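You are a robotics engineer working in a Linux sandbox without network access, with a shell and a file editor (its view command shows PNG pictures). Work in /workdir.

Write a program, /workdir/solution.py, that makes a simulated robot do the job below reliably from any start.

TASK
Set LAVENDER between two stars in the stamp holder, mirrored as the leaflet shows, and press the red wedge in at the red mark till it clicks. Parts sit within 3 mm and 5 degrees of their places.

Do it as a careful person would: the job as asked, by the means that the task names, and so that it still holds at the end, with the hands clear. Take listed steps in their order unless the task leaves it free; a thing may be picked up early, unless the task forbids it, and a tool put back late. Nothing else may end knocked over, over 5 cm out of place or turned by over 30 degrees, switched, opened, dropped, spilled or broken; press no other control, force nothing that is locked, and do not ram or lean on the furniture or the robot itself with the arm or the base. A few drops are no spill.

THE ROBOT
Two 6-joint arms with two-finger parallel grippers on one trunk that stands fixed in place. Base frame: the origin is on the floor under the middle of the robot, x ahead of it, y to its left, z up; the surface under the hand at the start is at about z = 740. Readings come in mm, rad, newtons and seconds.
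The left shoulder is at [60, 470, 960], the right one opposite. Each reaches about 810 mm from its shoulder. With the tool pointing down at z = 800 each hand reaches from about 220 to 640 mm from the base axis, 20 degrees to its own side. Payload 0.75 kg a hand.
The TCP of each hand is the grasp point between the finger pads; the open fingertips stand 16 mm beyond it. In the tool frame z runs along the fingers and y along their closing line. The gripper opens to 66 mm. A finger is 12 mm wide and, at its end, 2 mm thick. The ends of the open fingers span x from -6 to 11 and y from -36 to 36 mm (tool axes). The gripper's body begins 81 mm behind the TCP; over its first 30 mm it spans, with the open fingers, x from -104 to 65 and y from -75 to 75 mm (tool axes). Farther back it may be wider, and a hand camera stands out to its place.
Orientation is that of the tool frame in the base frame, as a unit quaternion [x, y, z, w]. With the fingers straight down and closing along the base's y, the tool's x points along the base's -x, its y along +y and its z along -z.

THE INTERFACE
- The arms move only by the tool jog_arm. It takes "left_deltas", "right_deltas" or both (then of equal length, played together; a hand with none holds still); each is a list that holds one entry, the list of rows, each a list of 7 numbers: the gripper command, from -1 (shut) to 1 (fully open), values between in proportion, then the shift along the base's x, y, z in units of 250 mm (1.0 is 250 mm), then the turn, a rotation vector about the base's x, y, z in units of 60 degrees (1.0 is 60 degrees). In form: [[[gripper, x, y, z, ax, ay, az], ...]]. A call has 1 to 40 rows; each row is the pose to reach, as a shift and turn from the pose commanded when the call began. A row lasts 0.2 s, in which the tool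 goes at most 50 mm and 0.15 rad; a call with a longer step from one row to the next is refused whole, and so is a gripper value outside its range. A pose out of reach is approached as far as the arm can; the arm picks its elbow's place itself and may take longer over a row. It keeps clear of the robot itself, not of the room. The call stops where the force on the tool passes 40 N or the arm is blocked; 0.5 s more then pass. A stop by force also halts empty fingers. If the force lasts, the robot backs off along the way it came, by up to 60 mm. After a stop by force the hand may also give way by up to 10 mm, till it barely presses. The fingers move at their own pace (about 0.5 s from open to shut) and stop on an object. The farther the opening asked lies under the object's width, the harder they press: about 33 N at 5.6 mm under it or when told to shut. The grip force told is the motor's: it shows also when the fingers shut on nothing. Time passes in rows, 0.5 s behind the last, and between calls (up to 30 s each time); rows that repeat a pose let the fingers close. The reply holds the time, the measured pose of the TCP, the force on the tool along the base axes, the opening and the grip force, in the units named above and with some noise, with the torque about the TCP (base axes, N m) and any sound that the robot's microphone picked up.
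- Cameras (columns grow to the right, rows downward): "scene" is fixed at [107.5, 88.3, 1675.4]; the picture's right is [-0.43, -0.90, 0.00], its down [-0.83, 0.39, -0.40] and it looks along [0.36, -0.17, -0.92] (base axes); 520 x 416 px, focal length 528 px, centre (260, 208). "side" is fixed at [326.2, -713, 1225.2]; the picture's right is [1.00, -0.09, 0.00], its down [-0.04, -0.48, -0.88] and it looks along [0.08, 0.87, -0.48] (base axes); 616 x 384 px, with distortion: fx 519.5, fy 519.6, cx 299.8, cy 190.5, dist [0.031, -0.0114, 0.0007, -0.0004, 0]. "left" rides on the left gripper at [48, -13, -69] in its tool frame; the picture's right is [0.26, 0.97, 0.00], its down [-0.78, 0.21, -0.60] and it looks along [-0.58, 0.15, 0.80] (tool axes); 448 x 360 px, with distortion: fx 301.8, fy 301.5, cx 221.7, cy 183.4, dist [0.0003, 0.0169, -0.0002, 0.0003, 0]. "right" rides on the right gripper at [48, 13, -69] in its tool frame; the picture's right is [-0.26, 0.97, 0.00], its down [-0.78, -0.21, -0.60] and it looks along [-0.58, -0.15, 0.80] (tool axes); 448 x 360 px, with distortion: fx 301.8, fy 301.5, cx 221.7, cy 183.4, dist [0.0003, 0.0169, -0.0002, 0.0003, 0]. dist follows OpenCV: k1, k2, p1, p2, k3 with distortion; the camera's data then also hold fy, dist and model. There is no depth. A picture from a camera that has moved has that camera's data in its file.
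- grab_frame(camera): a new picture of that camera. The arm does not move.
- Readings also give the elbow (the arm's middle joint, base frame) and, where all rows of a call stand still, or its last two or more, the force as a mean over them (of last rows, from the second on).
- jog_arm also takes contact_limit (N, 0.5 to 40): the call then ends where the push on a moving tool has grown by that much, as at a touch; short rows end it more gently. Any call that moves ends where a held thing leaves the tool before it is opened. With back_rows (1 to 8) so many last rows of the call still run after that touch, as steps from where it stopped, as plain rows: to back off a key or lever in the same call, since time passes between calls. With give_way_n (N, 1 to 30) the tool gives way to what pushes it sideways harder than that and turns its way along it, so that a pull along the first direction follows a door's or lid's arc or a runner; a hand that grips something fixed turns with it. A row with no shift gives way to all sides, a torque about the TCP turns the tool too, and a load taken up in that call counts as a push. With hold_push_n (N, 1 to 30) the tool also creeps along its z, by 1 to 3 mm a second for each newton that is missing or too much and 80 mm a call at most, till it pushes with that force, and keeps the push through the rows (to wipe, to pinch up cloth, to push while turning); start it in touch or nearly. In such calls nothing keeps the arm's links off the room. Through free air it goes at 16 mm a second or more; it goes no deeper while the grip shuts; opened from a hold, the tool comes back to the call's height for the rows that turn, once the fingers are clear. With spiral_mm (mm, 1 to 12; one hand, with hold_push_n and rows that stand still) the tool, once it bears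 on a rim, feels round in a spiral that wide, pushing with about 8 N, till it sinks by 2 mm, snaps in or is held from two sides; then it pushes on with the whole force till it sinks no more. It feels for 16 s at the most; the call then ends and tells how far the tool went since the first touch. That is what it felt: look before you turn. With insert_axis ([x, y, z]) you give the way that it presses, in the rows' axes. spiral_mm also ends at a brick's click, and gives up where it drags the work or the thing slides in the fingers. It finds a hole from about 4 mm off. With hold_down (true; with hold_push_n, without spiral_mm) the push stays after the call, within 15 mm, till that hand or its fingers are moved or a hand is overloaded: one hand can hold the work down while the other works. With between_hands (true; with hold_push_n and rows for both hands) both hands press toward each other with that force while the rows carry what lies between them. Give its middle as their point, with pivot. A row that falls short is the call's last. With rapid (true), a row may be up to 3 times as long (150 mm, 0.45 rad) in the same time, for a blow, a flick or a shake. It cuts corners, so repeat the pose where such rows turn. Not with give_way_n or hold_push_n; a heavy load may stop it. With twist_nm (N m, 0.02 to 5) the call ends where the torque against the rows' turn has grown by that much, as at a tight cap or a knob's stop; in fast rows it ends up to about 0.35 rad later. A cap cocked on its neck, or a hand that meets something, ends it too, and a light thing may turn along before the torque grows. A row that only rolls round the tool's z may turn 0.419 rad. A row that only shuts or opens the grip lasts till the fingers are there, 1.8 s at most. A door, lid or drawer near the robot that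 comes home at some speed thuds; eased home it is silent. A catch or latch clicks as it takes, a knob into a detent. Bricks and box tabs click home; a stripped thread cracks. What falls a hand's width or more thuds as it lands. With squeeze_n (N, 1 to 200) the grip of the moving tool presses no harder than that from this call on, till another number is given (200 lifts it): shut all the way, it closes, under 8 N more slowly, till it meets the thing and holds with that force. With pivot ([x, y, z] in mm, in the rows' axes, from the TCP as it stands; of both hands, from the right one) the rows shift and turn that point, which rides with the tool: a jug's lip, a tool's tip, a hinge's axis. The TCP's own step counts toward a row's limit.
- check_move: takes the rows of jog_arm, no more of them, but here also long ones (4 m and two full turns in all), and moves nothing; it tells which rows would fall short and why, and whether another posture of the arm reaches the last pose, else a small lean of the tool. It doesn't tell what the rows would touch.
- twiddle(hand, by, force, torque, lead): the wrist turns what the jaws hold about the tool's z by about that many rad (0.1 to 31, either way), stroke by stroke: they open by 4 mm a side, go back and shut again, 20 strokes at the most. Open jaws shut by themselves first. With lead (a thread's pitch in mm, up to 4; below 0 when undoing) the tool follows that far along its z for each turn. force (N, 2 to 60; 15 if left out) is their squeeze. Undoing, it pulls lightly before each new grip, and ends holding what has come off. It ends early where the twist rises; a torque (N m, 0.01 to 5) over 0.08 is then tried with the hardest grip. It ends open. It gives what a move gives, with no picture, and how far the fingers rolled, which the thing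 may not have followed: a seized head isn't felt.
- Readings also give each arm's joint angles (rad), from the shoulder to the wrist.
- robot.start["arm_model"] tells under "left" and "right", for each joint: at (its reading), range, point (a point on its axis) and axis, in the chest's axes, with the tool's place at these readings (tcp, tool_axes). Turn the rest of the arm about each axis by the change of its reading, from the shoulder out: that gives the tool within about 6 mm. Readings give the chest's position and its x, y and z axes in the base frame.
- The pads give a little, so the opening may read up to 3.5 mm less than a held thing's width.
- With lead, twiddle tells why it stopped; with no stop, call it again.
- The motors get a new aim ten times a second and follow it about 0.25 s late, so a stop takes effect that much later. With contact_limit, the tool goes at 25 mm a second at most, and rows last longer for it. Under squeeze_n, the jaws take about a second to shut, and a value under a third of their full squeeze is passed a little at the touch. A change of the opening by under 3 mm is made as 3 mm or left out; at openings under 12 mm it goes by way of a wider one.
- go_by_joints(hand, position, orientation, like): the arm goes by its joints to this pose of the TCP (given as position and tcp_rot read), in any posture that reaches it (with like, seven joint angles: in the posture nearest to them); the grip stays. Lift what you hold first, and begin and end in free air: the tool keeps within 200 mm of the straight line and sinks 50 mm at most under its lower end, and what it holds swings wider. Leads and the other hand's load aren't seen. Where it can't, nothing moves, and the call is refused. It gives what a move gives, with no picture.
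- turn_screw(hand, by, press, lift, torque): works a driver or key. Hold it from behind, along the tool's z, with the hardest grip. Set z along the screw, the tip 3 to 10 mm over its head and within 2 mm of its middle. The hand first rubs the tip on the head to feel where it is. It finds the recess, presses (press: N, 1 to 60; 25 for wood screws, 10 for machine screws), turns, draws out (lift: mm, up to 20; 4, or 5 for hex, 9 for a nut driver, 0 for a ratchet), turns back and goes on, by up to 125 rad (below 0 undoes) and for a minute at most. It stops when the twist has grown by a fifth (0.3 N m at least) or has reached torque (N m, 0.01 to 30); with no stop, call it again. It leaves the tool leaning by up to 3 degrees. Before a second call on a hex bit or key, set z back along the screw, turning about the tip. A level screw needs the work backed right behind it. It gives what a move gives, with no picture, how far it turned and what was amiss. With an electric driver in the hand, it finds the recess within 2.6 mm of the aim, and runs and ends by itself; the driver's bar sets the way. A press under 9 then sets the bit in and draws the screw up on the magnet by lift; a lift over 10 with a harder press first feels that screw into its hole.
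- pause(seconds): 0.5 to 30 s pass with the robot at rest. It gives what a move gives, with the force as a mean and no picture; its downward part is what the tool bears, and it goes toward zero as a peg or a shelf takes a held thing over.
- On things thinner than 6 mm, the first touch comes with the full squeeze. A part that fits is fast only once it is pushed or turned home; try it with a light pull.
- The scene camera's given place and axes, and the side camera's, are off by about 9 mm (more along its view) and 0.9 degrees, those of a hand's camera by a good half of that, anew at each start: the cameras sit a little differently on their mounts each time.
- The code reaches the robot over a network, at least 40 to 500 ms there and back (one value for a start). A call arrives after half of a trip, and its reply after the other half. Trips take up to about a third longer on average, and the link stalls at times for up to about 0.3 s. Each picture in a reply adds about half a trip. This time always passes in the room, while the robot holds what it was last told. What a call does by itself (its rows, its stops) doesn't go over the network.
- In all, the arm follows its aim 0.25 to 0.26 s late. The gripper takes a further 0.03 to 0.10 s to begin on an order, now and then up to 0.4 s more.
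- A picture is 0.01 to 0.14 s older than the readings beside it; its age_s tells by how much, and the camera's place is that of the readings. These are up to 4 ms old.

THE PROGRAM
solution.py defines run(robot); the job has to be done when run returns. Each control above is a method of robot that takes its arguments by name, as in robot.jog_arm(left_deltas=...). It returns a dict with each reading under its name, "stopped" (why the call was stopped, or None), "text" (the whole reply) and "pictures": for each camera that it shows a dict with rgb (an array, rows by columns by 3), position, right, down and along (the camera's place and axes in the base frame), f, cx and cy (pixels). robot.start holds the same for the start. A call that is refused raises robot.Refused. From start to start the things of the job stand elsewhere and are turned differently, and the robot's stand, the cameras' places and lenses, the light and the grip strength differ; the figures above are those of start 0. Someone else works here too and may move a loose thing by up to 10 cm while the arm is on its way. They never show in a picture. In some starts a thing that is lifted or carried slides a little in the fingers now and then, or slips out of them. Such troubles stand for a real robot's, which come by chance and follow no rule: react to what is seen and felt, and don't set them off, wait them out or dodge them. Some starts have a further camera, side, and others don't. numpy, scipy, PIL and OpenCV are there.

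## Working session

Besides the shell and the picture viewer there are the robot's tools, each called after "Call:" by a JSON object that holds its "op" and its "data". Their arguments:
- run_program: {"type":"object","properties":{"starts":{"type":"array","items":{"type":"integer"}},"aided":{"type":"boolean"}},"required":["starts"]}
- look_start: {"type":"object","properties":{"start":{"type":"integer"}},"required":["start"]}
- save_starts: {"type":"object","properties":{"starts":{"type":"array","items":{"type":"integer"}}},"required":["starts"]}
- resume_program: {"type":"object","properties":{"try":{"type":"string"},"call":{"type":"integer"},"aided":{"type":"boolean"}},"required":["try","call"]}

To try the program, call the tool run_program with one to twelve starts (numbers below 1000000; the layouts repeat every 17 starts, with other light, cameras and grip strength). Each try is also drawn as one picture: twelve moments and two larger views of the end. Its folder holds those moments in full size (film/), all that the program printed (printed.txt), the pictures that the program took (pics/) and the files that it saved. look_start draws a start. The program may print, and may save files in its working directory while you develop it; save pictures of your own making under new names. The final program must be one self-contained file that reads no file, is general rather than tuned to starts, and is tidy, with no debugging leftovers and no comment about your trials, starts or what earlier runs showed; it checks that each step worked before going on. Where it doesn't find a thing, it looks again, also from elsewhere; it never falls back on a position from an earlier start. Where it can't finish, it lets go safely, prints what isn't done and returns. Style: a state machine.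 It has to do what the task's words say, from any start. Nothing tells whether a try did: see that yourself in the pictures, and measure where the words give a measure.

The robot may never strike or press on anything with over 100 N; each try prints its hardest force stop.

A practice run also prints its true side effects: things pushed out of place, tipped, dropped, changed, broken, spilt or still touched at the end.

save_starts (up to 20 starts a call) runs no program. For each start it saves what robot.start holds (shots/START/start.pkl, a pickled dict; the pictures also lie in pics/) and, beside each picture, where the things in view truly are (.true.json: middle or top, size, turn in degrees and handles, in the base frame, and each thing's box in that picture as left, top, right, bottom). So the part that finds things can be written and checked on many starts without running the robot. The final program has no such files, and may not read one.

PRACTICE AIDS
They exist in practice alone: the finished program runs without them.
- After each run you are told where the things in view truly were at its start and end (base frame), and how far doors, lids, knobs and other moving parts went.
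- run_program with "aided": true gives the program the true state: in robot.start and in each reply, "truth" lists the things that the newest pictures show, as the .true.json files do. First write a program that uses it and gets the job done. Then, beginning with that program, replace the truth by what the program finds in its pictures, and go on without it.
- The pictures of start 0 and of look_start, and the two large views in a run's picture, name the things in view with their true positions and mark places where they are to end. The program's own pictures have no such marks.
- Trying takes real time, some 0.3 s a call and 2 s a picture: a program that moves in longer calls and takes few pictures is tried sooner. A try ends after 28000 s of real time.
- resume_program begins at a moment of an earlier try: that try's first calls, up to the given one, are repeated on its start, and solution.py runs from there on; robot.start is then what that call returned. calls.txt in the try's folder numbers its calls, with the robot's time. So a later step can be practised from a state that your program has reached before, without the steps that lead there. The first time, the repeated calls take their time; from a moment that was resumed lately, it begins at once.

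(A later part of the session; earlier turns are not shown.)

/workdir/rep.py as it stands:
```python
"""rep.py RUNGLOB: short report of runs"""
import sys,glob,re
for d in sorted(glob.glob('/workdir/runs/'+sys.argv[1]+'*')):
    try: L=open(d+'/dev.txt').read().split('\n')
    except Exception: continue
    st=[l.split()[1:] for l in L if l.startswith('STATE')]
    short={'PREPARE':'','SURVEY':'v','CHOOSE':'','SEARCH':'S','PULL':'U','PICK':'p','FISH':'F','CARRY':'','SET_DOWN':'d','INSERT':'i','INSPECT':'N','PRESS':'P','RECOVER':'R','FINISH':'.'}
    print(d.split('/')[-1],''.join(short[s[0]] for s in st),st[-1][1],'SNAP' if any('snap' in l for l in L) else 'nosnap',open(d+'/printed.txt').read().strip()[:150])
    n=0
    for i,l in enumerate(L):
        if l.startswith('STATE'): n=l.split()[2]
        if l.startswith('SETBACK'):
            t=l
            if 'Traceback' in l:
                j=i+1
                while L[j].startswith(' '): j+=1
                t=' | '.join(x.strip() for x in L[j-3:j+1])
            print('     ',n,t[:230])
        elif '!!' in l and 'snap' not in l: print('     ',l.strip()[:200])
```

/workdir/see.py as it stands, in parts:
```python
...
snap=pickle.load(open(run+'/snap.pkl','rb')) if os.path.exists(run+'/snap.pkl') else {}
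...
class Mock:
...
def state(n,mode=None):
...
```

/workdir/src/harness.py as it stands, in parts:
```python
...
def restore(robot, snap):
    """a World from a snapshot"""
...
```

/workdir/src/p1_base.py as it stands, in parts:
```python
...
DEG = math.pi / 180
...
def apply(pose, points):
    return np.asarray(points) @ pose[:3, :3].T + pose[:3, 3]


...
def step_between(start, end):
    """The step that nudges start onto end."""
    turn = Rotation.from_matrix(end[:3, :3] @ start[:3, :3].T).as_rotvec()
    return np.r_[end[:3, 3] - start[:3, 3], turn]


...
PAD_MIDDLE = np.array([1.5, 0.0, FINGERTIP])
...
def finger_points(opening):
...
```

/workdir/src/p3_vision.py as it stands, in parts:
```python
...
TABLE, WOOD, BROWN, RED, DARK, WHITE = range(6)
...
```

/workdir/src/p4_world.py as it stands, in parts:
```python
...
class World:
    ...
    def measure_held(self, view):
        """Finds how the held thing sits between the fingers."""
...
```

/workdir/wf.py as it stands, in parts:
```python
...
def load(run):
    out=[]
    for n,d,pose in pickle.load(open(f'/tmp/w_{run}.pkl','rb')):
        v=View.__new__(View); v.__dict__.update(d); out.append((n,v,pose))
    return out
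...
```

```bash
cd /workdir && python3 rep.py 021; for s in 106 108; do echo == $s; tac runs/021_start$s/dev.txt | sed '/STATE INSERT/q' | tac | grep -v "   row [A-Z*] " | cut -c1-130 | head -62; done
```

```text
021_start102 vpipdpipipipdpipipipdpipipdpiNpdpiNP. 520 SNAP 
021_start103 vpipipipipipipSNpipipipdpiNpiP. 429 SNAP 
021_start104 vpipdpipdpipdpipipipipSNpipdpipiNpdpiP. 532 SNAP 
021_start105 vSSSNFRNFRNFRNFRNFpipdpipipipipipdpipSNpdpipipiNpiNP. 676 SNAP 
      166 SETBACK the fingers didn't get hold of a stray part
      185 SETBACK the fingers didn't get hold of a stray part
      203 SETBACK the fingers didn't get hold of a stray part
      222 SETBACK the fingers didn't get hold of a stray part
021_start106 vppipdpipdpipdpipipdpipipdpipdpipiNpdpiPRNPRNPRNPRNPRNPRNP. 706 nosnap Not done: 10 of 10 blocks are set and the wedge hasn't clicked; the wedge can't be pressed home.
      544 SETBACK the wedge didn't click
      573 SETBACK the wedge didn't click
      600 SETBACK the wedge didn't click
      627 SETBACK the wedge didn't click
      654 SETBACK the wedge didn't click
      680 SETBACK the wedge didn't click
021_start107 vpipdpipdpipipdpipdpipdpipSNpipdpipiNpdpiP. 593 SNAP 
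021_start108 vpiSNpdpipipipipdpipipipdpipiNpdpiNFPRNFPRNFPRNFPRNFPRNFPRNP. 653 nosnap Not done: 10 of 10 blocks are set and the wedge hasn't clicked; the wedge can't be pressed home.
      499 SETBACK the wedge isn't seen in its place
      520 SETBACK the wedge didn't click
      547 SETBACK the wedge didn't click
      575 SETBACK the wedge didn't click
      603 SETBACK the wedge didn't click
      630 SETBACK the wedge didn't click
021_start109 vpipdpipipipdpipdpipipdpipdpipiNpiNP. 514 SNAP 
021_start110 vpipipipipipipipipipiNpdpiP. 415 SNAP 
021_start111 vUNpipipdpipipipdpipipiRdNpipdppdpipiNpdpiNP. 563 SNAP 
      330 SETBACK the slot is out of reach
021_start112 vpipdpipipipdpipdpipdpipipiSNpiNpdpdpiP. 534 SNAP 
021_start113 vpipdpipdpipiRdNpipdpipdpipipipdpipiNpiiRdNpiiP. 605 SNAP 
      206 SETBACK the holder isn't seen clearly
      513 SETBACK (local) not in
      526 SETBACK (local) not in
      526 SETBACK a thing didn't go into the slot
      567 SETBACK (local) not in
== 106
STATE INSERT 530
   held first [1.8  0.93] best [1.8  0.93 0.23]
  look 532 left corr [ 0.1  0.2 -1. ] [-0.1  0.1 -0. ] sup H1.0 n 4
    bottom [83.4  2.9 25.2] turn [11.5 -0.1  0.2] F [-2.7, 0.9, 0.2]
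   held first [1.96 1.  ] best [1.96 1.   0.07]
  look 535 left corr [-0.   0.1  0.3] [-0. -0.  0.] sup H1.0 n 4
    bottom [85.1  2.5  2.7] turn [12.   0.3  0.4] F [-3.9, 3.6, 1.6]
   again bottom [80.1  4.8  5.3] turn [11.9  0.   0.3] F [8.0, -7.1, -1.8]
   wall bottom [80.  -2.8 -0.9] turn [12.1 -0.2 -0.1] F [8.0, -5.8, -2.5]
   in 11.5 bottom [83.2 -1.  -3.5] turn [ 0.1 -0.7  0.1] F [-8.5, 6.1, 3.9]
  look 543 left corr [-0.3  0.3 -0.3] [0.1 0.1 0. ] sup H1.0 P0.9 n 4
   holder moved [-0.12  0.05  0.    0.    0.   -0.11]
   row wedge 1.0
STATE CHOOSE 544
STATE PRESS 544
  look 546 left corr [0.2 0.1 0.2] [-0.2  0.1  0.1] sup H1.0 T0.9 P1.0 n 4
   wedge 0.72 [79.4   0.14 38.94] [-0.1  -0.29  0.16]
  look 550 left corr [ 0.  -0.6  0.1] [ 0. -0. -0.] sup H0.9 n 4
   touch left 554 [-0.53 -1.01 -2.3 ] [-3.3, 2.5, 2.3]
   press 8 [-2.8  -3.94 -5.76] [-3.1, 1.3, 6.0] False
SETBACK the wedge didn't click
STATE RECOVER 557
  scan 561 n 4 -> 4
STATE CHOOSE 562
STATE INSPECT 562
  look 565 left corr [-0.8  0.3 -0.7] [ 0.2 -0.2 -0.2] sup T0.6 P1.0 H1.0 n 4
  look 569 left corr [-0.6 -0.2  1.3] [-0.2  0.  -0.1] sup M1.0 H1.0 n 4
  look 572 left corr [ 0.9  0.3 -1.2] [-0.1  0.2  0.2] sup T1.0 H0.9 n 4
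   row wedge 1.0
   inspected 11 views 3 strays []
STATE CHOOSE 573
STATE PRESS 573
  look 576 left corr [-0.2  0.2  0.3] [ 0.  -0.1  0.1] sup T0.8 P0.5 H1.0 n 4
   wedge 0.74 [79.35  0.13 38.9 ] [-0.07 -0.33  0.27]
  look 580 left corr [-0.1 -0.5  0.1] [ 0. -0. -0.] sup H1.0 n 4
   touch left 584 [ 0.95 -0.74 -2.57] [-0.4, 0.1, 2.6]
   press 8 [ 0.99 -3.31 -5.02] [-0.2, 0.0, 6.7] False
SETBACK the wedge didn't click
STATE RECOVER 587
  scan 591 n 4 -> 4
STATE CHOOSE 592
STATE INSPECT 592
  look 595 left corr [0.4 0.6 0.7] [ 0.   0.1 -0.1] sup T1.0 P1.0 H1.0 n 4
   row wedge 1.0
  look 599 left corr [-1.1 -0.6  0.3] [-0.1 -0.2 -0.1] sup M1.0 H1.0 n 4
   inspected 11 views 2 strays []
STATE CHOOSE 600
STATE PRESS 600
  look 603 left corr [ 0.6  0.3 -1.2] [0.1 0.1 0.2] sup T0.7 P0.7 H1.0 n 4
   wedge 0.65 [79.42  0.13 38.93] [-0.06 -0.31  0.28]
  look 606 left corr [-0.  -0.1  0. ] [ 0. -0. -0.] sup H0.9 n 4
   touch left 610 [ 0.44  0.31 -1.6 ] [0.3, -0.5, 4.8]
   press 8 [-0.54 -1.5  -3.44] [2.0, -2.6, 7.3] False
   press 15 [-0.87 -4.75 -6.05] [-3.0, 0.7, 14.3] False
SETBACK the wedge didn't click
STATE RECOVER 614
  scan 618 n 4 -> 4
STATE CHOOSE 619
STATE INSPECT 619
  look 622 left corr [0.3 0.4 0.7] [-0.   0.1 -0.2] sup T0.8 P1.0 H1.0 n 4
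   row wedge 1.0
  look 626 left corr [-0.9 -0.6  0.2] [-0.  -0.2 -0.1] sup M1.0 H1.0 n 4
== 108
STATE INSERT 474
   held first [1.76 1.  ] best [1.76 1.   0.18]
  look 477 left corr [ 0.7 -1.  -0.9] [ 0.1  0.1 -0. ] sup H1.0 P1.0 n 4
    bottom [87.2  3.  28.2] turn [11.6 -0.2 -0.1] F [0.8, -1.5, 2.5]
   held first [1.59 1.  ] best [1.7  1.   0.61]
  look 480 left corr [-0.2 -0.1  0.1] [ 0.1  0.  -0. ] sup H1.0 P1.0 n 4
    bottom [88.2  2.7  3.7] turn [12.2 -2.9 -0.4] F [-0.7, 1.3, 0.9]
   again bottom [81.   2.8  5.3] turn [11.9 -0.2 -0.1] F [-1.7, 2.6, 0.7]
   wall bottom [79.5 -1.3 -1.6] turn [12.3 -0.1  0.1] F [9.4, -8.0, -2.3]
   in 11.5 bottom [ 80.4  -0.9 -11.3] turn [-0.4  0.1 -0.2] F [-6.9, 5.2, 0.0]
  look 488 left corr [-0.4  0.2  0.2] [ 0.  -0.1  0.1] sup H1.0 P0.9 M1.0 n 4
   holder moved [-0.27 -0.94  0.    0.    0.   -0.17]
   row wedge 0.76
STATE CHOOSE 489
STATE INSPECT 489
  look 491 left corr [ 0.3  0.4 -1.2] [-0.1  0.   0. ] sup H1.0 P1.0 n 4
  look 494 left corr [-0.6  0.   2.6] [-0.1  0.1 -0.1] sup H1.0 n 4
   row wedge 0.85
   inspected 11 views 2 strays [array([104.,  -1.,  27.])]
STATE FISH 495
  look 498 left corr [ 0.6 -0.5 -2. ] [-0.  -0.2  0. ] sup H1.0 P0.7 n 4
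STATE CHOOSE 499
STATE PRESS 499
  look 503 left corr [ 0.3  0.2 -0.2] [-0. -0. -0.] sup H1.0 n 4
   wedge 0.18 [81.31  0.01 39.  ] [-0.01  0.61  0.02]
SETBACK the wedge isn't seen in its place
STATE RECOVER 504
  scan 508 n 4 -> 4
STATE CHOOSE 509
STATE INSPECT 509
  look 512 left corr [-0.2  0.5 -0.3] [0.2 0.1 0.1] sup H1.0 P1.0 n 4
  look 515 left corr [-0.8  0.   2.3] [-0.1  0.2 -0. ] sup H1.0 n 4
   row wedge 0.85
   inspected 11 views 2 strays [array([104.,  -1.,  27.])]
STATE FISH 516
  look 519 left corr [ 0.7 -0.6 -2. ] [-0.1 -0.2  0.1] sup H1.0 P0.7 n 4
STATE CHOOSE 520
STATE PRESS 520
  look 522 left corr [ 0.  -0.2 -0.1] [ 0.1 -0.  -0.1] sup H1.0 P0.6 n 4
   wedge 0.56 [80.29 -0.15 39.02] [ 0.02 -0.95 -0.  ]
  look 525 left corr [0.1 0.  0.1] [-0.  0. -0.] sup H1.0 n 4
   touch left 528 [ 0.45 -1.48 -3.42] [-1.9, 1.2, 2.2]
   press 8 [ -4.69  -5.32 -12.77] [-4.5, 2.7, 2.9] False
SETBACK the wedge didn't click
STATE RECOVER 531
  scan 535 n 4 -> 4
STATE CHOOSE 536
STATE INSPECT 536
  look 539 left corr [-0.2  0.8 -0.4] [0.1 0.1 0.1] sup H1.0 P0.9 n 4
  look 542 left corr [-0.8 -0.1  2.4] [-0.1  0.1 -0.1] sup H1.0 n 4
   row wedge 0.86
   inspected 11 views 2 strays [array([104.,  -1.,  27.])]
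STATE FISH 543
  look 546 left corr [ 0.9 -0.4 -2.1] [-0.1 -0.2  0.1] sup H1.0 P0.7 n 4
STATE CHOOSE 547
STATE PRESS 547
  look 549 left corr [ 0.1 -0.  -0. ] [ 0.1 -0.  -0. ] sup H1.0 P0.6 n 4
   wedge 0.61 [80.26 -0.34 39.04] [ 0.07 -2.25  0.04]
  look 553 left corr [-0.3 -0.3  0.1] [ 0. -0. -0.] sup H0.9 n 4
   touch left 556 [-0.36 -1.2  -3.84] [-2.3, 2.1, 1.7]
   press 8 [ -4.59  -4.7  -13.39] [0.4, -0.9, 3.5] False
SETBACK the wedge didn't click
```

```bash
cd /workdir && grep -n -A14 "STATE INSERT 5[0-9][0-9]" runs/021_start113/dev.txt | cut -c1-120 | grep -v held; python3 see.py 021_start106 532 535 543 546 565 572
```

```text
396:STATE INSERT 513
398-  look 517 left corr [ 0.2  0.6 -0.3] [0.1 0.1 0.2] sup H1.0 n 4
399-    bottom [87.8 -2.4 28.9] turn [-11.5  -0.    0.7] F [0.9, -0.6, 2.0]
401-  look 520 left corr [ 0.  -0.1 -0.1] [-0.  0. -0.] sup H1.0 n 4
402-    bottom [86.7 -3.8  4.9] turn [-11.4  -0.2   0.3] F [-0.4, -0.4, 2.9]
403-   again bottom [80.5 -3.2  7.1] turn [-12.   -0.1   0.2] F [7.3, -5.4, -2.6]
404-   wall bottom [81.   2.2 -0.5] turn [-12.   -0.   -0.1] F [7.0, -6.0, -1.9]
405-   in 11.5 bottom [85.1  0.4 -3.1] turn [-0.4 -1.   0.2] F [-6.8, 6.4, 6.5]
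406-SETBACK (local) not in
407-STATE CARRY 526
408:STATE INSERT 526
410-  look 528 left corr [-0. -0. -0.] [-0.  0. -0.] sup H1.0 n 4
411-    bottom [87.5 -2.7 30.5] turn [-12.    1.3   0.3] F [8.3, -6.3, -1.1]
413-  look 531 left corr [-0.1 -0.2  0.1] [0. 0. 0.] sup H1.0 n 4
414-    bottom [87.1 -2.7  6.6] turn [-11.9   0.4   0.3] F [1.2, -0.7, 1.7]
415-   again bottom [81.8 -3.4  6.8] turn [-11.9  -0.2   0.2] F [8.5, -5.2, -2.5]
416-   wall bottom [80.   2.2 -0.3] turn [-12.2  -0.2  -0.1] F [6.8, -5.6, -2.9]
417-   in 11.5 bottom [85.2 -0.  -2.8] turn [-0.3 -1.1  0.1] F [-5.1, 5.1, 7.7]
418-SETBACK (local) not in
419-SETBACK a thing didn't go into the slot
420-STATE RECOVER 536
421-  scan 539 n 4 -> 4
422-STATE CARRY 540
--
453:STATE INSERT 567
455-  look 570 left corr [ 0.1 -0.1  0.4] [0.2 0.1 0.1] sup H1.0 n 4
456-    bottom [87.6 -2.3 29.1] turn [-11.6  -0.1   0.1] F [1.2, -0.9, 2.4]
458-  look 573 left corr [ 0.2  0.  -0.1] [-0.   0.1  0. ] sup H1.0 n 4
459-    bottom [86.6 -2.   5.1] turn [-11.6   0.2   0.3] F [1.7, -2.1, 1.4]
460-   again bottom [79.7 -3.2  6.9] turn [-12.    0.1  -0.1] F [9.6, -6.7, -2.6]
461-   wall bottom [80.9  2.4 -0.2] turn [-12.2  -0.2   0. ] F [9.0, -6.9, -2.0]
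462-   in 11.5 bottom [82.9  2.4 -2.4] turn [-0.1 -0.6  0. ] F [-10.3, 10.6, 8.0]
463-SETBACK (local) not in
464-STATE CARRY 579
465:STATE INSERT 579
467-  look 581 left corr [-0. -0. -0.] [-0.  0. -0.] sup H1.0 n 4
468-    bottom [88.7 -1.  29.1] turn [-11.8   0.    0.5] F [1.2, -1.3, 2.0]
470-  look 584 left corr [-0.1 -0.1  0. ] [0. 0. 0.] sup H1.0 n 4
471-    bottom [87.3 -2.8  5.1] turn [-11.9   0.2   0.4] F [0.7, -2.0, 2.1]
472-   again bottom [79.1 -3.9  6.8] turn [-12.3   0.2  -0.1] F [10.5, -6.2, -2.1]
473-   wall bottom [79.8  1.1 -0.8] turn [-12.3  -0.2   0.1] F [9.8, -8.4, -1.9]
474-   in 11.5 bottom [ 79.1   0.8 -11.5] turn [ 0.2 -0.1 -0.1] F [-7.9, 7.5, 0.9]
475-  look 592 left corr [-0.2 -0.  -0.1] [ 0.   0.1 -0.1] sup H1.0 n 4
476-   holder moved [-0.89  0.34  0.    0.    0.    0.26]
477-   row * 0.97 at 65.8 -0.5
478-   row wedge 1.0
479-STATE CHOOSE 593
```

View /workdir/v/a.png

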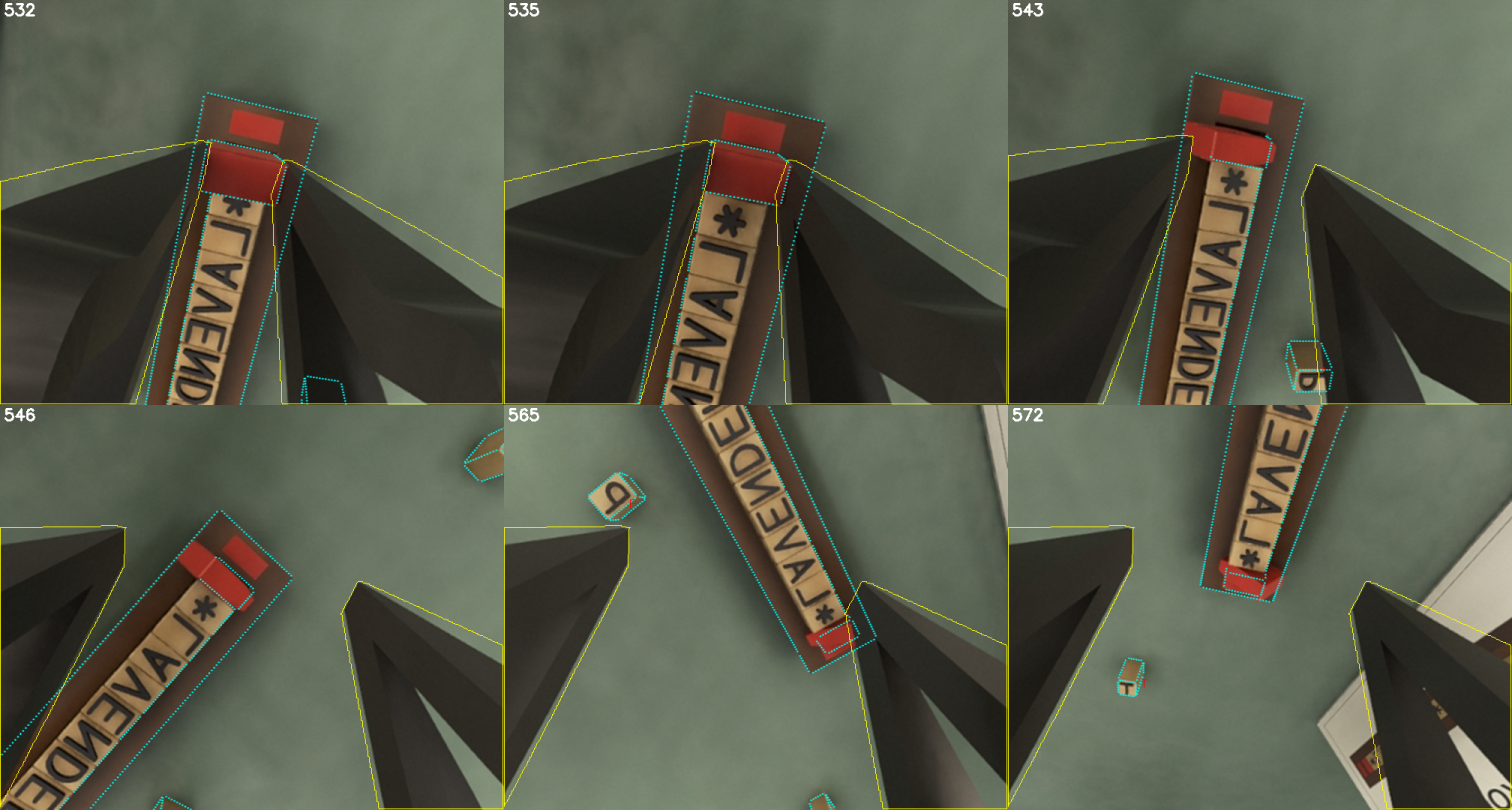

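```bash
cd /workdir && cat > wi.py <<'EOF'
"""wi.py RUNS: wedge insertions"""
import sys,re
runs=sys.argv[1:]
sys.argv=['x','017_start0']
exec(open('/workdir/see.py').read())
for run in sorted(sum((glob.glob('/workdir/runs/'+a+'*') for a in runs),[])):
    L=open(run+'/dev.txt').read().split('\n')
    log=pickle.load(open(run+'/log.pkl','rb')); snap=pickle.load(open(run+'/snap.pkl','rb'))
    for i,l in enumerate(L):
        if l.startswith('   in '):
            k=[int(x.split()[1]) for x in L[:i] if x.startswith('  look')][-1]
            w=restore(Mock(k),snap[k][1]); b=w.held
            if b.material!=RED: continue
            S=inv(b.seat); tips=apply(S,finger_points(0.0))+(0,0,17)
            over=math.asin(S[0,2])/DEG
            T=w.arms[b.arm.hand]
            print(run.split('/')[-1],k,b.arm.hand,'over',round(over),'camx',S[0,0].round(1),'pad',(apply(S,PAD_MIDDLE)+(0,0,17)).round(1),'star',w.row[-1].seat[0,3].round(1),'|',L[i-1].split('turn')[0][8:],l.split('turn')[0][10:],l.split(',')[-1])
EOF
python3 wi.py 020 021
```

```text
020_start19 483 right over -30 camx -0.9 pad [ 0.9 -0.  25.5] star 65.2 | bottom [79.  -0.9 -0.9]   bottom [ 79.9  -0.1 -11.4]   1.9]
020_start22 509 left over 22 camx 0.9 pad [-0.6  0.1 25.5] star 64.8 | bottom [78.8 -1.2 -0.7]   bottom [ 79.2  -0.8 -11.4]   0.2]
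020_start24 484 right over -52 camx -0.6 pad [-0.2  0.  27.7] star 66.0 | bottom [80.3 -2.2 -1.6]   bottom [ 80.3  -1.6 -12.2]   2.3]
020_start25 393 right over -52 camx -0.6 pad [-1.1  0.1 25.4] star 65.8 | bottom [82.2 -0.8 -2.1]   bottom [ 81.7  -0.2 -12.5]   3.1]
020_start27 520 left over 10 camx 1.0 pad [-0.7  0.  26.2] star 65.8 | bottom [79.1 -2.1 -0.2]   bottom [ 78.7  -1.  -11.2]   0.6]
020_start31 416 right over -52 camx -0.6 pad [-0.9  0.1 26.7] star 65.0 | bottom [79.6 -0.5 -0.6]   bottom [ 79.6   0.3 -11.4]   3.9]
020_start33 499 left over 21 camx 0.9 pad [ 0.9 -0.1 27.7] star 65.2 | bottom [78.9 -0.9 -0.7]   bottom [ 79.1  -0.7 -10.8]   1.3]
020_start6 481 left over 13 camx 1.0 pad [-0.2 -0.1 25.4] star 65.2 | bottom [79.2 -0.6 -1. ]   bottom [79.8 -0.2 -9.5]   1.6]
021_start102 484 right over -53 camx -0.6 pad [-1.   0.  24.8] star 66.8 | bottom [81.8 -0.9 -0.2]   bottom [ 81.1  -0.1 -11. ]   2.5]
021_start103 407 left over -53 camx -0.6 pad [-0.7 -0.3 27.6] star 65.2 | bottom [79.2  1.2 -0.3]   bottom [ 79.9   1.1 -13. ]   2.0]
021_start104 507 right over -30 camx -0.9 pad [-0.3 -0.  25.4] star 66.5 | bottom [80.4 -1.  -1.1]   bottom [ 80.4  -0.1 -10.7]   2.0]
021_start105 646 right over -53 camx -0.6 pad [-1.3  0.8 24.5] star 66.2 | bottom [80.3 -2.2 -0.5]   bottom [ 80.5  -1.2 -11.3]   1.5]
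021_start106 535 left over 21 camx 0.9 pad [ 0.7 -0.4 28. ] star 65.2 | bottom [80.  -2.8 -0.9]   bottom [83.2 -1.  -3.5]   3.9]
021_start107 572 left over 22 camx 0.9 pad [-0.1  0.  26. ] star 66.0 | bottom [78.6 -0.8 -0.4]   bottom [ 80.3  -0.9 -11.6]   0.9]
021_start108 480 left over 8 camx 1.0 pad [-0.1 -0.2 28. ] star 65.5 | bottom [79.5 -1.3 -1.6]   bottom [ 80.4  -0.9 -11.3]   0.0]
021_start109 482 right over -54 camx -0.6 pad [-0.7  0.1 27.7] star 65.8 | bottom [82.4 -1.1 -0.6]   bottom [ 81.6  -0.5 -12.8]   2.3]
021_start110 391 right over -52 camx -0.6 pad [-1.2  0.1 24.6] star 65.2 | bottom [82.2  0.1 -1. ]   bottom [ 81.7   0.3 -11.1]   2.1]
021_start111 532 right over -52 camx -0.6 pad [ 0.2  0.1 27.7] star 65.8 | bottom [79.8 -2.7 -0.8]   bottom [ 80.6  -0.2 -11.1]   2.2]
021_start112 512 left over 8 camx 1.0 pad [ 1.3 -0.1 28.7] star 66.2 | bottom [79.9 -1.8 -1.1]   bottom [ 80.1  -1.1 -11.2]   1.5]
021_start113 520 left over 21 camx 0.9 pad [-2.1  0.5 28.1] star 66.5 | bottom [81.   2.2 -0.5]   bottom [85.1  0.4 -3.1]   6.5]
021_start113 531 left over 22 camx 0.9 pad [-2.   0.5 28. ] star 66.5 | bottom [80.   2.2 -0.3]   bottom [85.2 -0.  -2.8]   7.7]
021_start113 573 left over 11 camx 1.0 pad [ 2.2 -0.2 28. ] star 64.0 | bottom [80.9  2.4 -0.2]   bottom [82.9  2.4 -2.4]   8.0]
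021_start113 584 left over 11 camx 1.0 pad [ 2.3 -0.1 28.2] star 64.0 | bottom [79.8  1.1 -0.8]   bottom [ 79.1   0.8 -11.5]   0.9]
```

```bash
cd /workdir && python3 see.py 021_start108 477 480 488 494 498 503
```

```text
(no output)
```

View /workdir/v/a.png

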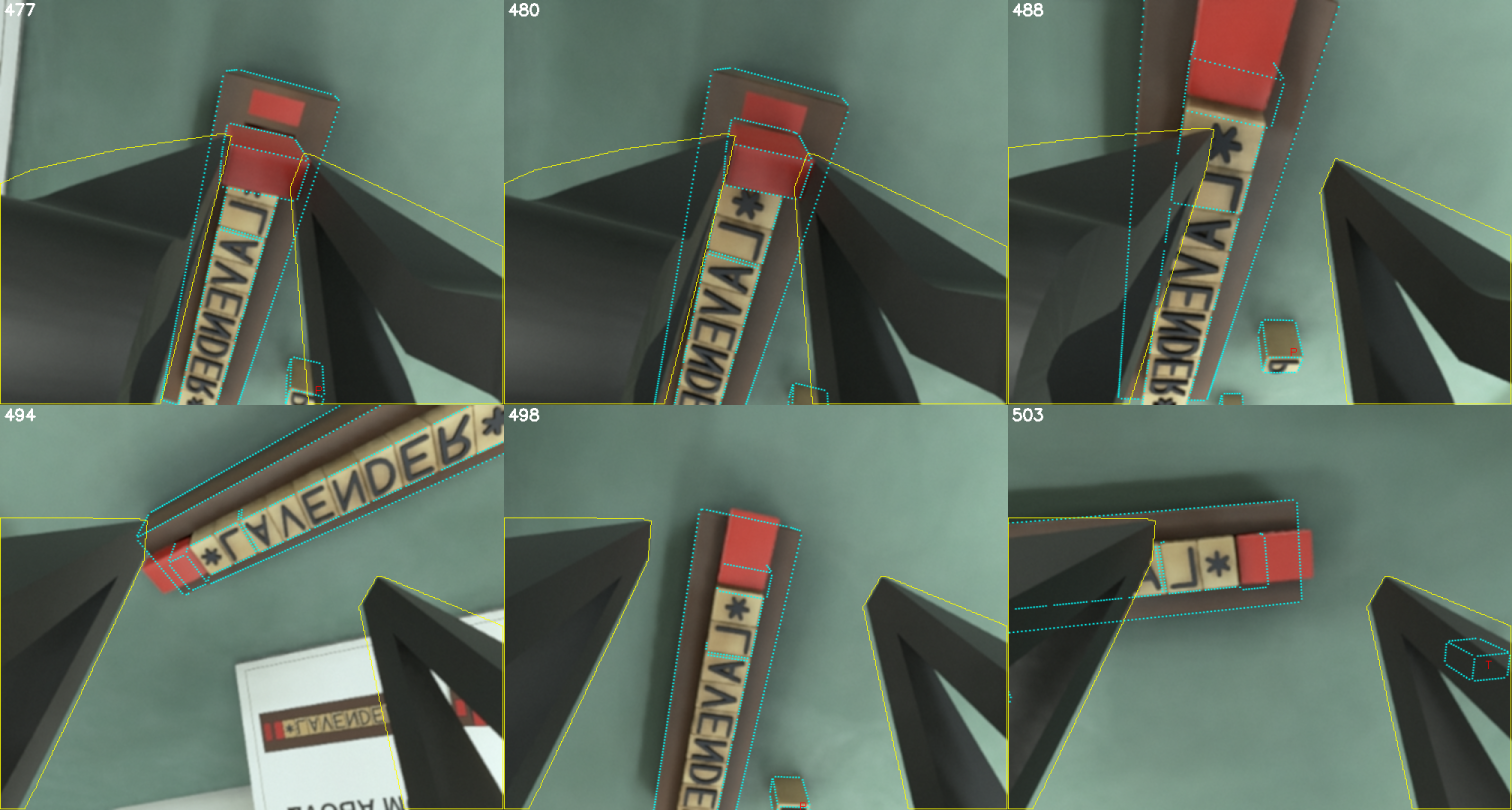

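```bash
cd /workdir && cat > hd.py <<'EOF'
"""hd.py RUNS: drift of the seat over one carry, re-measured"""
import sys,re
runs=sys.argv[1:]
sys.argv=['x','017_start0']
exec(open('/workdir/see.py').read())
def dbg(*a): pass
rows=[]
for run in sorted(sum((glob.glob('/workdir/runs/'+a+'*') for a in runs),[])):
    log=pickle.load(open(run+'/log.pkl','rb')); snap=pickle.load(open(run+'/snap.pkl','rb'))
    groups=[]; prev=False
    for n,(a,b,_) in sorted(snap.items()):
        h=bool(a['held'] and a['held']['posed'] and log[n][1]['camera']==a['held']['arm'])
        if h and not prev: groups.append([])
        if h: groups[-1].append(n)
        if log[n][1]['camera']!='scene': prev=h
    for g in groups:
        if os.environ.get('WEDGE') and snap[g[0]][0]['held']['material']!=RED: continue
        first=seat=snap[g[0]][0]['held']['seat']; out=[]; extra={}
        for n in g[:3]:
            w,v=state(n,'before'); w.held.seat=seat; w.held.__dict__.update(extra or dict(gripped=first)); w.measure_held(v); seat=w.held.seat; extra=dict(gripped=w.held.gripped)
            st=step_between(first,seat); sight=first[:3,3]-w.held.arm.mount[:3,3]; sight[1]=0; sight/=norm(sight)
            out.append((st[:3]@sight,st[:3]@np.cross((0,1,0),sight),st[4]/DEG))
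        ang=math.acos(-(first[:3,2]@sight))/DEG*np.sign(np.cross(first[:3,2],sight)[1])
        rows.append((w.held.material,ang,*out[-1]))
        if w.held.material==RED: print(run.split('/')[-1],g[0],round(ang),np.round(out,1).tolist(),flush=True)
rows=np.array(rows)
for m in (WOOD,RED):
  for lo,hi in ((-180,-35),(-35,-15),(-15,15),(15,35),(35,180)):
    r=rows[(rows[:,0]==m)&(rows[:,1]>=lo)&(rows[:,1]<hi)]
    if len(r): print(m,lo,hi,len(r),'median',np.median(r[:,2:],0),'p10',np.percentile(r[:,2:],10,0),'p90',np.percentile(r[:,2:],90,0))
EOF
python3 hd.py 020 021
```

```text
020_start19 456 -23 [[5.1, -2.7, -0.0], [5.0, -2.4, 0.6]]
020_start19 477 -3 [[0.5, 0.1, -0.2], [-0.2, 0.2, -0.1], [-0.1, 0.2, -0.2]]
020_start22 480 74 [[3.8, -0.6, 6.3], [0.7, -0.9, -1.5]]
020_start22 503 4 [[0.5, -0.0, 0.2], [0.6, 0.0, 0.3], [0.8, -0.0, 0.1]]
020_start24 477 -22 [[1.6, -1.3, -0.1], [1.4, -1.3, -0.7], [1.3, -1.3, -0.4]]
020_start25 362 -90 [[0.8, 0.2, 0.9], [0.7, 0.2, 0.0]]
020_start25 386 -22 [[0.2, -0.7, -0.0], [-0.6, -0.6, -0.4], [-0.9, -0.6, -0.2]]
020_start27 472 120 [[0.4, 0.6, 0.6], [0.6, 0.6, 0.6]]
020_start27 492 77 [[-0.1, -0.2, 1.1], [-1.2, -0.4, -0.8]]
020_start27 514 16 [[1.7, 0.4, 0.5], [1.8, 0.4, 0.8], [1.9, 0.6, 1.7]]
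020_start31 385 -90 [[0.5, 0.6, 0.2], [0.7, 0.7, -0.3]]
020_start31 409 -22 [[0.1, -0.7, -0.1], [0.4, -0.7, -0.6], [0.6, -0.6, -0.2]]
020_start33 471 75 [[0.2, -0.2, 0.4], [0.4, -0.3, -0.9]]
020_start33 493 5 [[0.8, -0.1, 0.1], [0.8, -0.2, 0.2], [0.8, -0.2, 0.3]]
020_start6 450 70 [[0.9, 2.2, 0.7], [1.1, 2.2, 0.9]]
020_start6 474 13 [[0.8, 0.1, 0.4], [0.9, 0.1, 0.8], [1.1, 0.3, -0.3]]
021_start102 457 -62 [[0.9, -1.0, -0.8], [1.1, -1.0, 0.1]]
021_start102 477 -21 [[0.1, -1.1, 0.3], [0.1, -1.1, -0.1], [-0.6, -1.3, -0.8]]
021_start103 400 -22 [[0.5, -0.4, -0.3], [0.3, -0.4, -0.6], [0.3, -0.5, -1.3]]
021_start104 480 -25 [[6.5, -3.7, -0.6], [6.4, -3.3, -0.8]]
021_start104 501 -3 [[0.2, 0.8, 0.1], [0.2, 0.9, 0.4], [0.2, 1.0, 0.4]]
021_start105 639 -19 [[0.5, -0.5, -0.4], [-0.8, -0.3, -0.4], [-0.9, -0.1, 0.4]]
021_start106 505 -20 [[3.6, -2.0, -0.3], [3.8, -1.9, -0.4]]
021_start106 529 7 [[1.2, 0.1, 0.5], [1.9, 0.1, 0.9], [1.9, 0.1, 0.9]]
021_start107 544 71 [[0.1, 0.6, 0.4], [-0.2, 0.6, -0.8]]
021_start107 566 2 [[-0.4, -0.1, 0.0], [-0.6, -0.1, -0.0], [-0.6, -0.1, -0.0]]
021_start108 449 68 [[-0.1, 2.6, 0.3], [0.4, 2.5, 0.1]]
021_start108 473 14 [[1.3, -0.3, 0.6], [1.4, -0.3, 1.2], [1.1, -0.2, 1.5]]
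021_start109 475 -25 [[1.9, -2.7, -1.1], [2.1, -2.7, -1.6], [2.2, -2.8, -1.8]]
021_start110 360 -90 [[0.7, -0.0, 0.8], [1.0, 0.1, -0.0]]
021_start110 384 -23 [[-0.6, -0.7, 0.0], [-0.7, -0.6, -0.3], [-1.1, -0.6, 0.0]]
021_start111 505 -90 [[1.0, -0.2, 0.2], [1.1, -0.2, 0.3]]
021_start111 525 -23 [[-0.8, -0.4, 0.1], [-0.6, -0.4, -0.3], [-0.3, -0.3, -0.2]]
021_start112 464 117 [[1.0, -0.1, 0.6], [1.4, -0.1, 0.8]]
021_start112 484 75 [[0.6, -0.2, 1.2], [0.8, -0.3, -0.3]]
021_start112 506 15 [[1.8, 0.0, 0.3], [1.5, 0.1, 0.5], [2.8, 0.7, 3.8]]
021_start113 512 7 [[1.3, 2.2, 0.8], [2.0, 2.3, 1.1], [2.2, 2.3, 1.3]]
021_start113 566 17 [[2.5, 0.1, 0.5], [2.8, 0.2, 0.8], [2.6, 0.2, 0.7]]
1 -35 -15 3 median [ 0.49  0.13 -0.08] p10 [ 0.47 -0.04 -0.47] p90 [1.16 0.15 0.  ]
1 -15 15 87 median [0.42 0.15 0.15] p10 [-0.46 -0.34 -1.  ] p90 [1.25 1.55 0.91]
1 15 35 160 median [ 0.26  0.1  -0.02] p10 [-0.61 -0.48 -0.78] p90 [1.08 0.76 0.62]
1 35 180 24 median [ 0.43 -0.2   0.45] p10 [-0.12 -1.22 -1.3 ] p90 [1.25 0.21 1.06]
3 -180 -35 5 median [0.96 0.06 0.01] p10 [ 0.71 -0.67 -0.17] p90 [1.09 0.51 0.23]
3 -35 -15 12 median [ 0.41 -0.95 -0.31] p10 [-0.94 -2.74 -1.22] p90 [ 4.92 -0.33  0.39]
3 -15 15 10 median [0.96 0.16 0.34] p10 [-0.16 -0.21 -0.18] p90 [2.28 1.11 1.73]
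3 15 35 2 median [2.29 0.39 1.2 ] p10 [2.01 0.24 0.82] p90 [2.56 0.53 1.57]
3 35 180 9 median [ 0.62 -0.1  -0.33] p10 [-0.37 -0.48 -1.  ] p90 [1.16 2.23 0.84]
```

```bash
cd /workdir && grep -B8 -A8 "look 456" runs/020_start19/dev.txt | cut -c1-150;  grep -B7 -A6 "look 480" runs/021_start104/dev.txt | cut -c1-150; python3 see.py 020_start19 448 451 456 459; python3 - <<'EOF'
import pickle
log=pickle.load(open('/workdir/runs/020_start19/log.pkl','rb'))
for i in range(450,457):
    o=log[i][2]; print(i,log[i][0],o.get('right_position'),o.get('right_width'),o.get('right_wrist_force'),o.get('right_gripper_force'))
EOF
```

```text
STATE CHOOSE 443
MAP H(512,59) T(458,-207,0.52) P(453,89,0.15) M(458,184,0.32) W(339,-26,lying,0.90)
MOVE None [339. -26. 746.] right 52 cost 10.7 spare 5 to [509. -23. 779.]
STATE PICK 443
  look 448 right corr [ 2.1 -0.9  0.6] [-0.3 -0.1  0.1] sup W1.0 n 5
  look 451 right corr [ 0.1  0.1 -0.3] [ 0.  -0.1  0. ] sup W0.9 n 5
   pick miss [ 0.67  0.38 -1.45]
   held first [1.08 0.53] best [1.64 0.98 1.64]
  look 456 right corr [-0.1  0.  -0. ] [ 0.  0. -0.] sup  n 4
STATE CARRY 457
STATE SET_DOWN 457
   held first [1.77 0.96] best [1.77 0.96 0.48]
  look 460 right corr [-1.9  0.6 -0.1] [ 0.   0.1 -0.1] sup  n 4
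   set down miss [ 0.33  0.82 -0.95  0.07  0.08 -0.17]
  look 466 right corr [ 0.2  0.1 -0.2] [-0.1 -0.1 -0. ] sup W1.0 n 5
STATE CHOOSE 467
MAP H(512,60) T(458,-207,0.52) P(453,89,0.15) M(458,184,0.32) W(349,80,0.90)
MAP H(507,76) M(454,201,0.33) P(449,106,0.23) W(336,-10,lying,0.63) T(455,-191,0.58)
MOVE None [336. -10. 746.] right 52 cost 11.2 spare 5 to [503.  -8. 779.]
STATE PICK 467
  look 472 right corr [ 2.3 -1.2  0.6] [-0.1 -0.1 -0.1] sup W1.0 n 5
  look 475 right corr [-0.2 -0.2 -0.3] [ 0.1 -0.1 -0.1] sup W1.0 n 5
   pick miss [ 0.55  0.23 -0.9 ]
   held first [0.84 0.52] best [1.64 1.   2.19]
  look 480 right corr [-0.1  0.1 -0. ] [-0.  0.  0.] sup  n 4
STATE CARRY 481
STATE SET_DOWN 481
   held first [1.38 0.76] best [1.6  0.96 0.63]
  look 484 right corr [-1.6  1.  -0.1] [-0.   0.1  0.1] sup  n 4
   set down miss [ 0.85  2.11 -0.39  0.57 -0.39  0.02]
  look 490 right corr [ 0.1 -0.2 -0.2] [-0.1 -0.   0. ] sup W1.0 n 5
450 pause [347.7, -18.0, 771.0] 34.9 [2.9, 2.9, 0.0] 0.1
451 grab_frame None None None None
452 jog_arm [348.1, -17.9, 764.8] 34.9 [-6.4, -6.1, 2.9] 0.1
453 jog_arm [348.4, -17.8, 764.5] 21.0 [-6.7, -6.6, 2.7] 30.0
454 jog_arm [360.3, -23.1, 802.5] 21.0 [0.2, 0.2, -3.4] 29.9
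455 pause [360.6, -23.0, 803.0] 21.0 [0.6, 0.3, -3.5] 29.5
456 grab_frame None None None NoneTraceback (most recent call last):
  File "/workdir/see.py", line 53, in <module>
    w,v=state(n)
        ~~~~~^^^
  File "/workdir/see.py", line 40, in state
    cam=log[n][1]['camera']; r=Mock(n)
        ~~~~~~~~~^^^^^^^^^^
KeyError: 'camera'
```

View /workdir/v/a.png

```text
The path /workdir/v/a.png does not exist. Please provide a valid path.
```

```bash
cd /workdir; ls; wc -l src/*.py; cat build.sh; cat ed.py
```

```text
ba0.py
build.sh
c1.py
devlib.py
dry.py
dumpw.py
e1.py
e2.py
e3.py
e4.py
e5.py
e6.py
e7.py
e8.py
e9.py
ed.py
fg.pkl
fg.py
fr.py
fr2.py
fr3.py
fr4.py
g1.py
hd.py
hm.py
hs.py
hv.py
jd.py
k0.py
km.py
km_chain.py
lean.py
letters.pkl
lo.py
mk.sh
pics
pr.py
rep.py
replay.py
rm.py
rm2.py
runs
see.py
sheet.py
shots
solution.py
src
src_old012
src_old015
src_old017
src_old019
start0
t1.py
t2.py
t3.py
t4.py
t5.py
t6.py
truth.py
v
vis0.py
wf.py
wf2.py
wf3.py
wi.py
wv.py
wv2.py
wz.py
xb.py
    83 src/harness.py
   244 src/p1_base.py
   151 src/p2_arm.py
   399 src/p3_vision.py
   528 src/p4_world.py
   285 src/p5_plan.py
   546 src/p6_job.py
    77 src/x1.py
    92 src/x2.py
    19 src/x3.py
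  2424 total
#!/bin/bash
# build.sh [job file] : dev build with harness
cd /workdir/src; cat p1_base.py p2_arm.py p3_vision.py p4_world.py p5_plan.py "$@" harness.py > ../solution.py
def sub(f,a,b):
    f='/workdir/src/'+f; s=open(f).read(); assert s.count(a)==1,(f,a,s.count(a)); open(f,'w').write(s.replace(a,b))
def cut(f,a,b,new):
    f='/workdir/src/'+f; s=open(f).read(); assert s.count(a)==1,(f,a,s.count(a)); i=s.index(a); j=s.index(b,i+len(a)); open(f,'w').write(s[:i]+new+s[j:])
```

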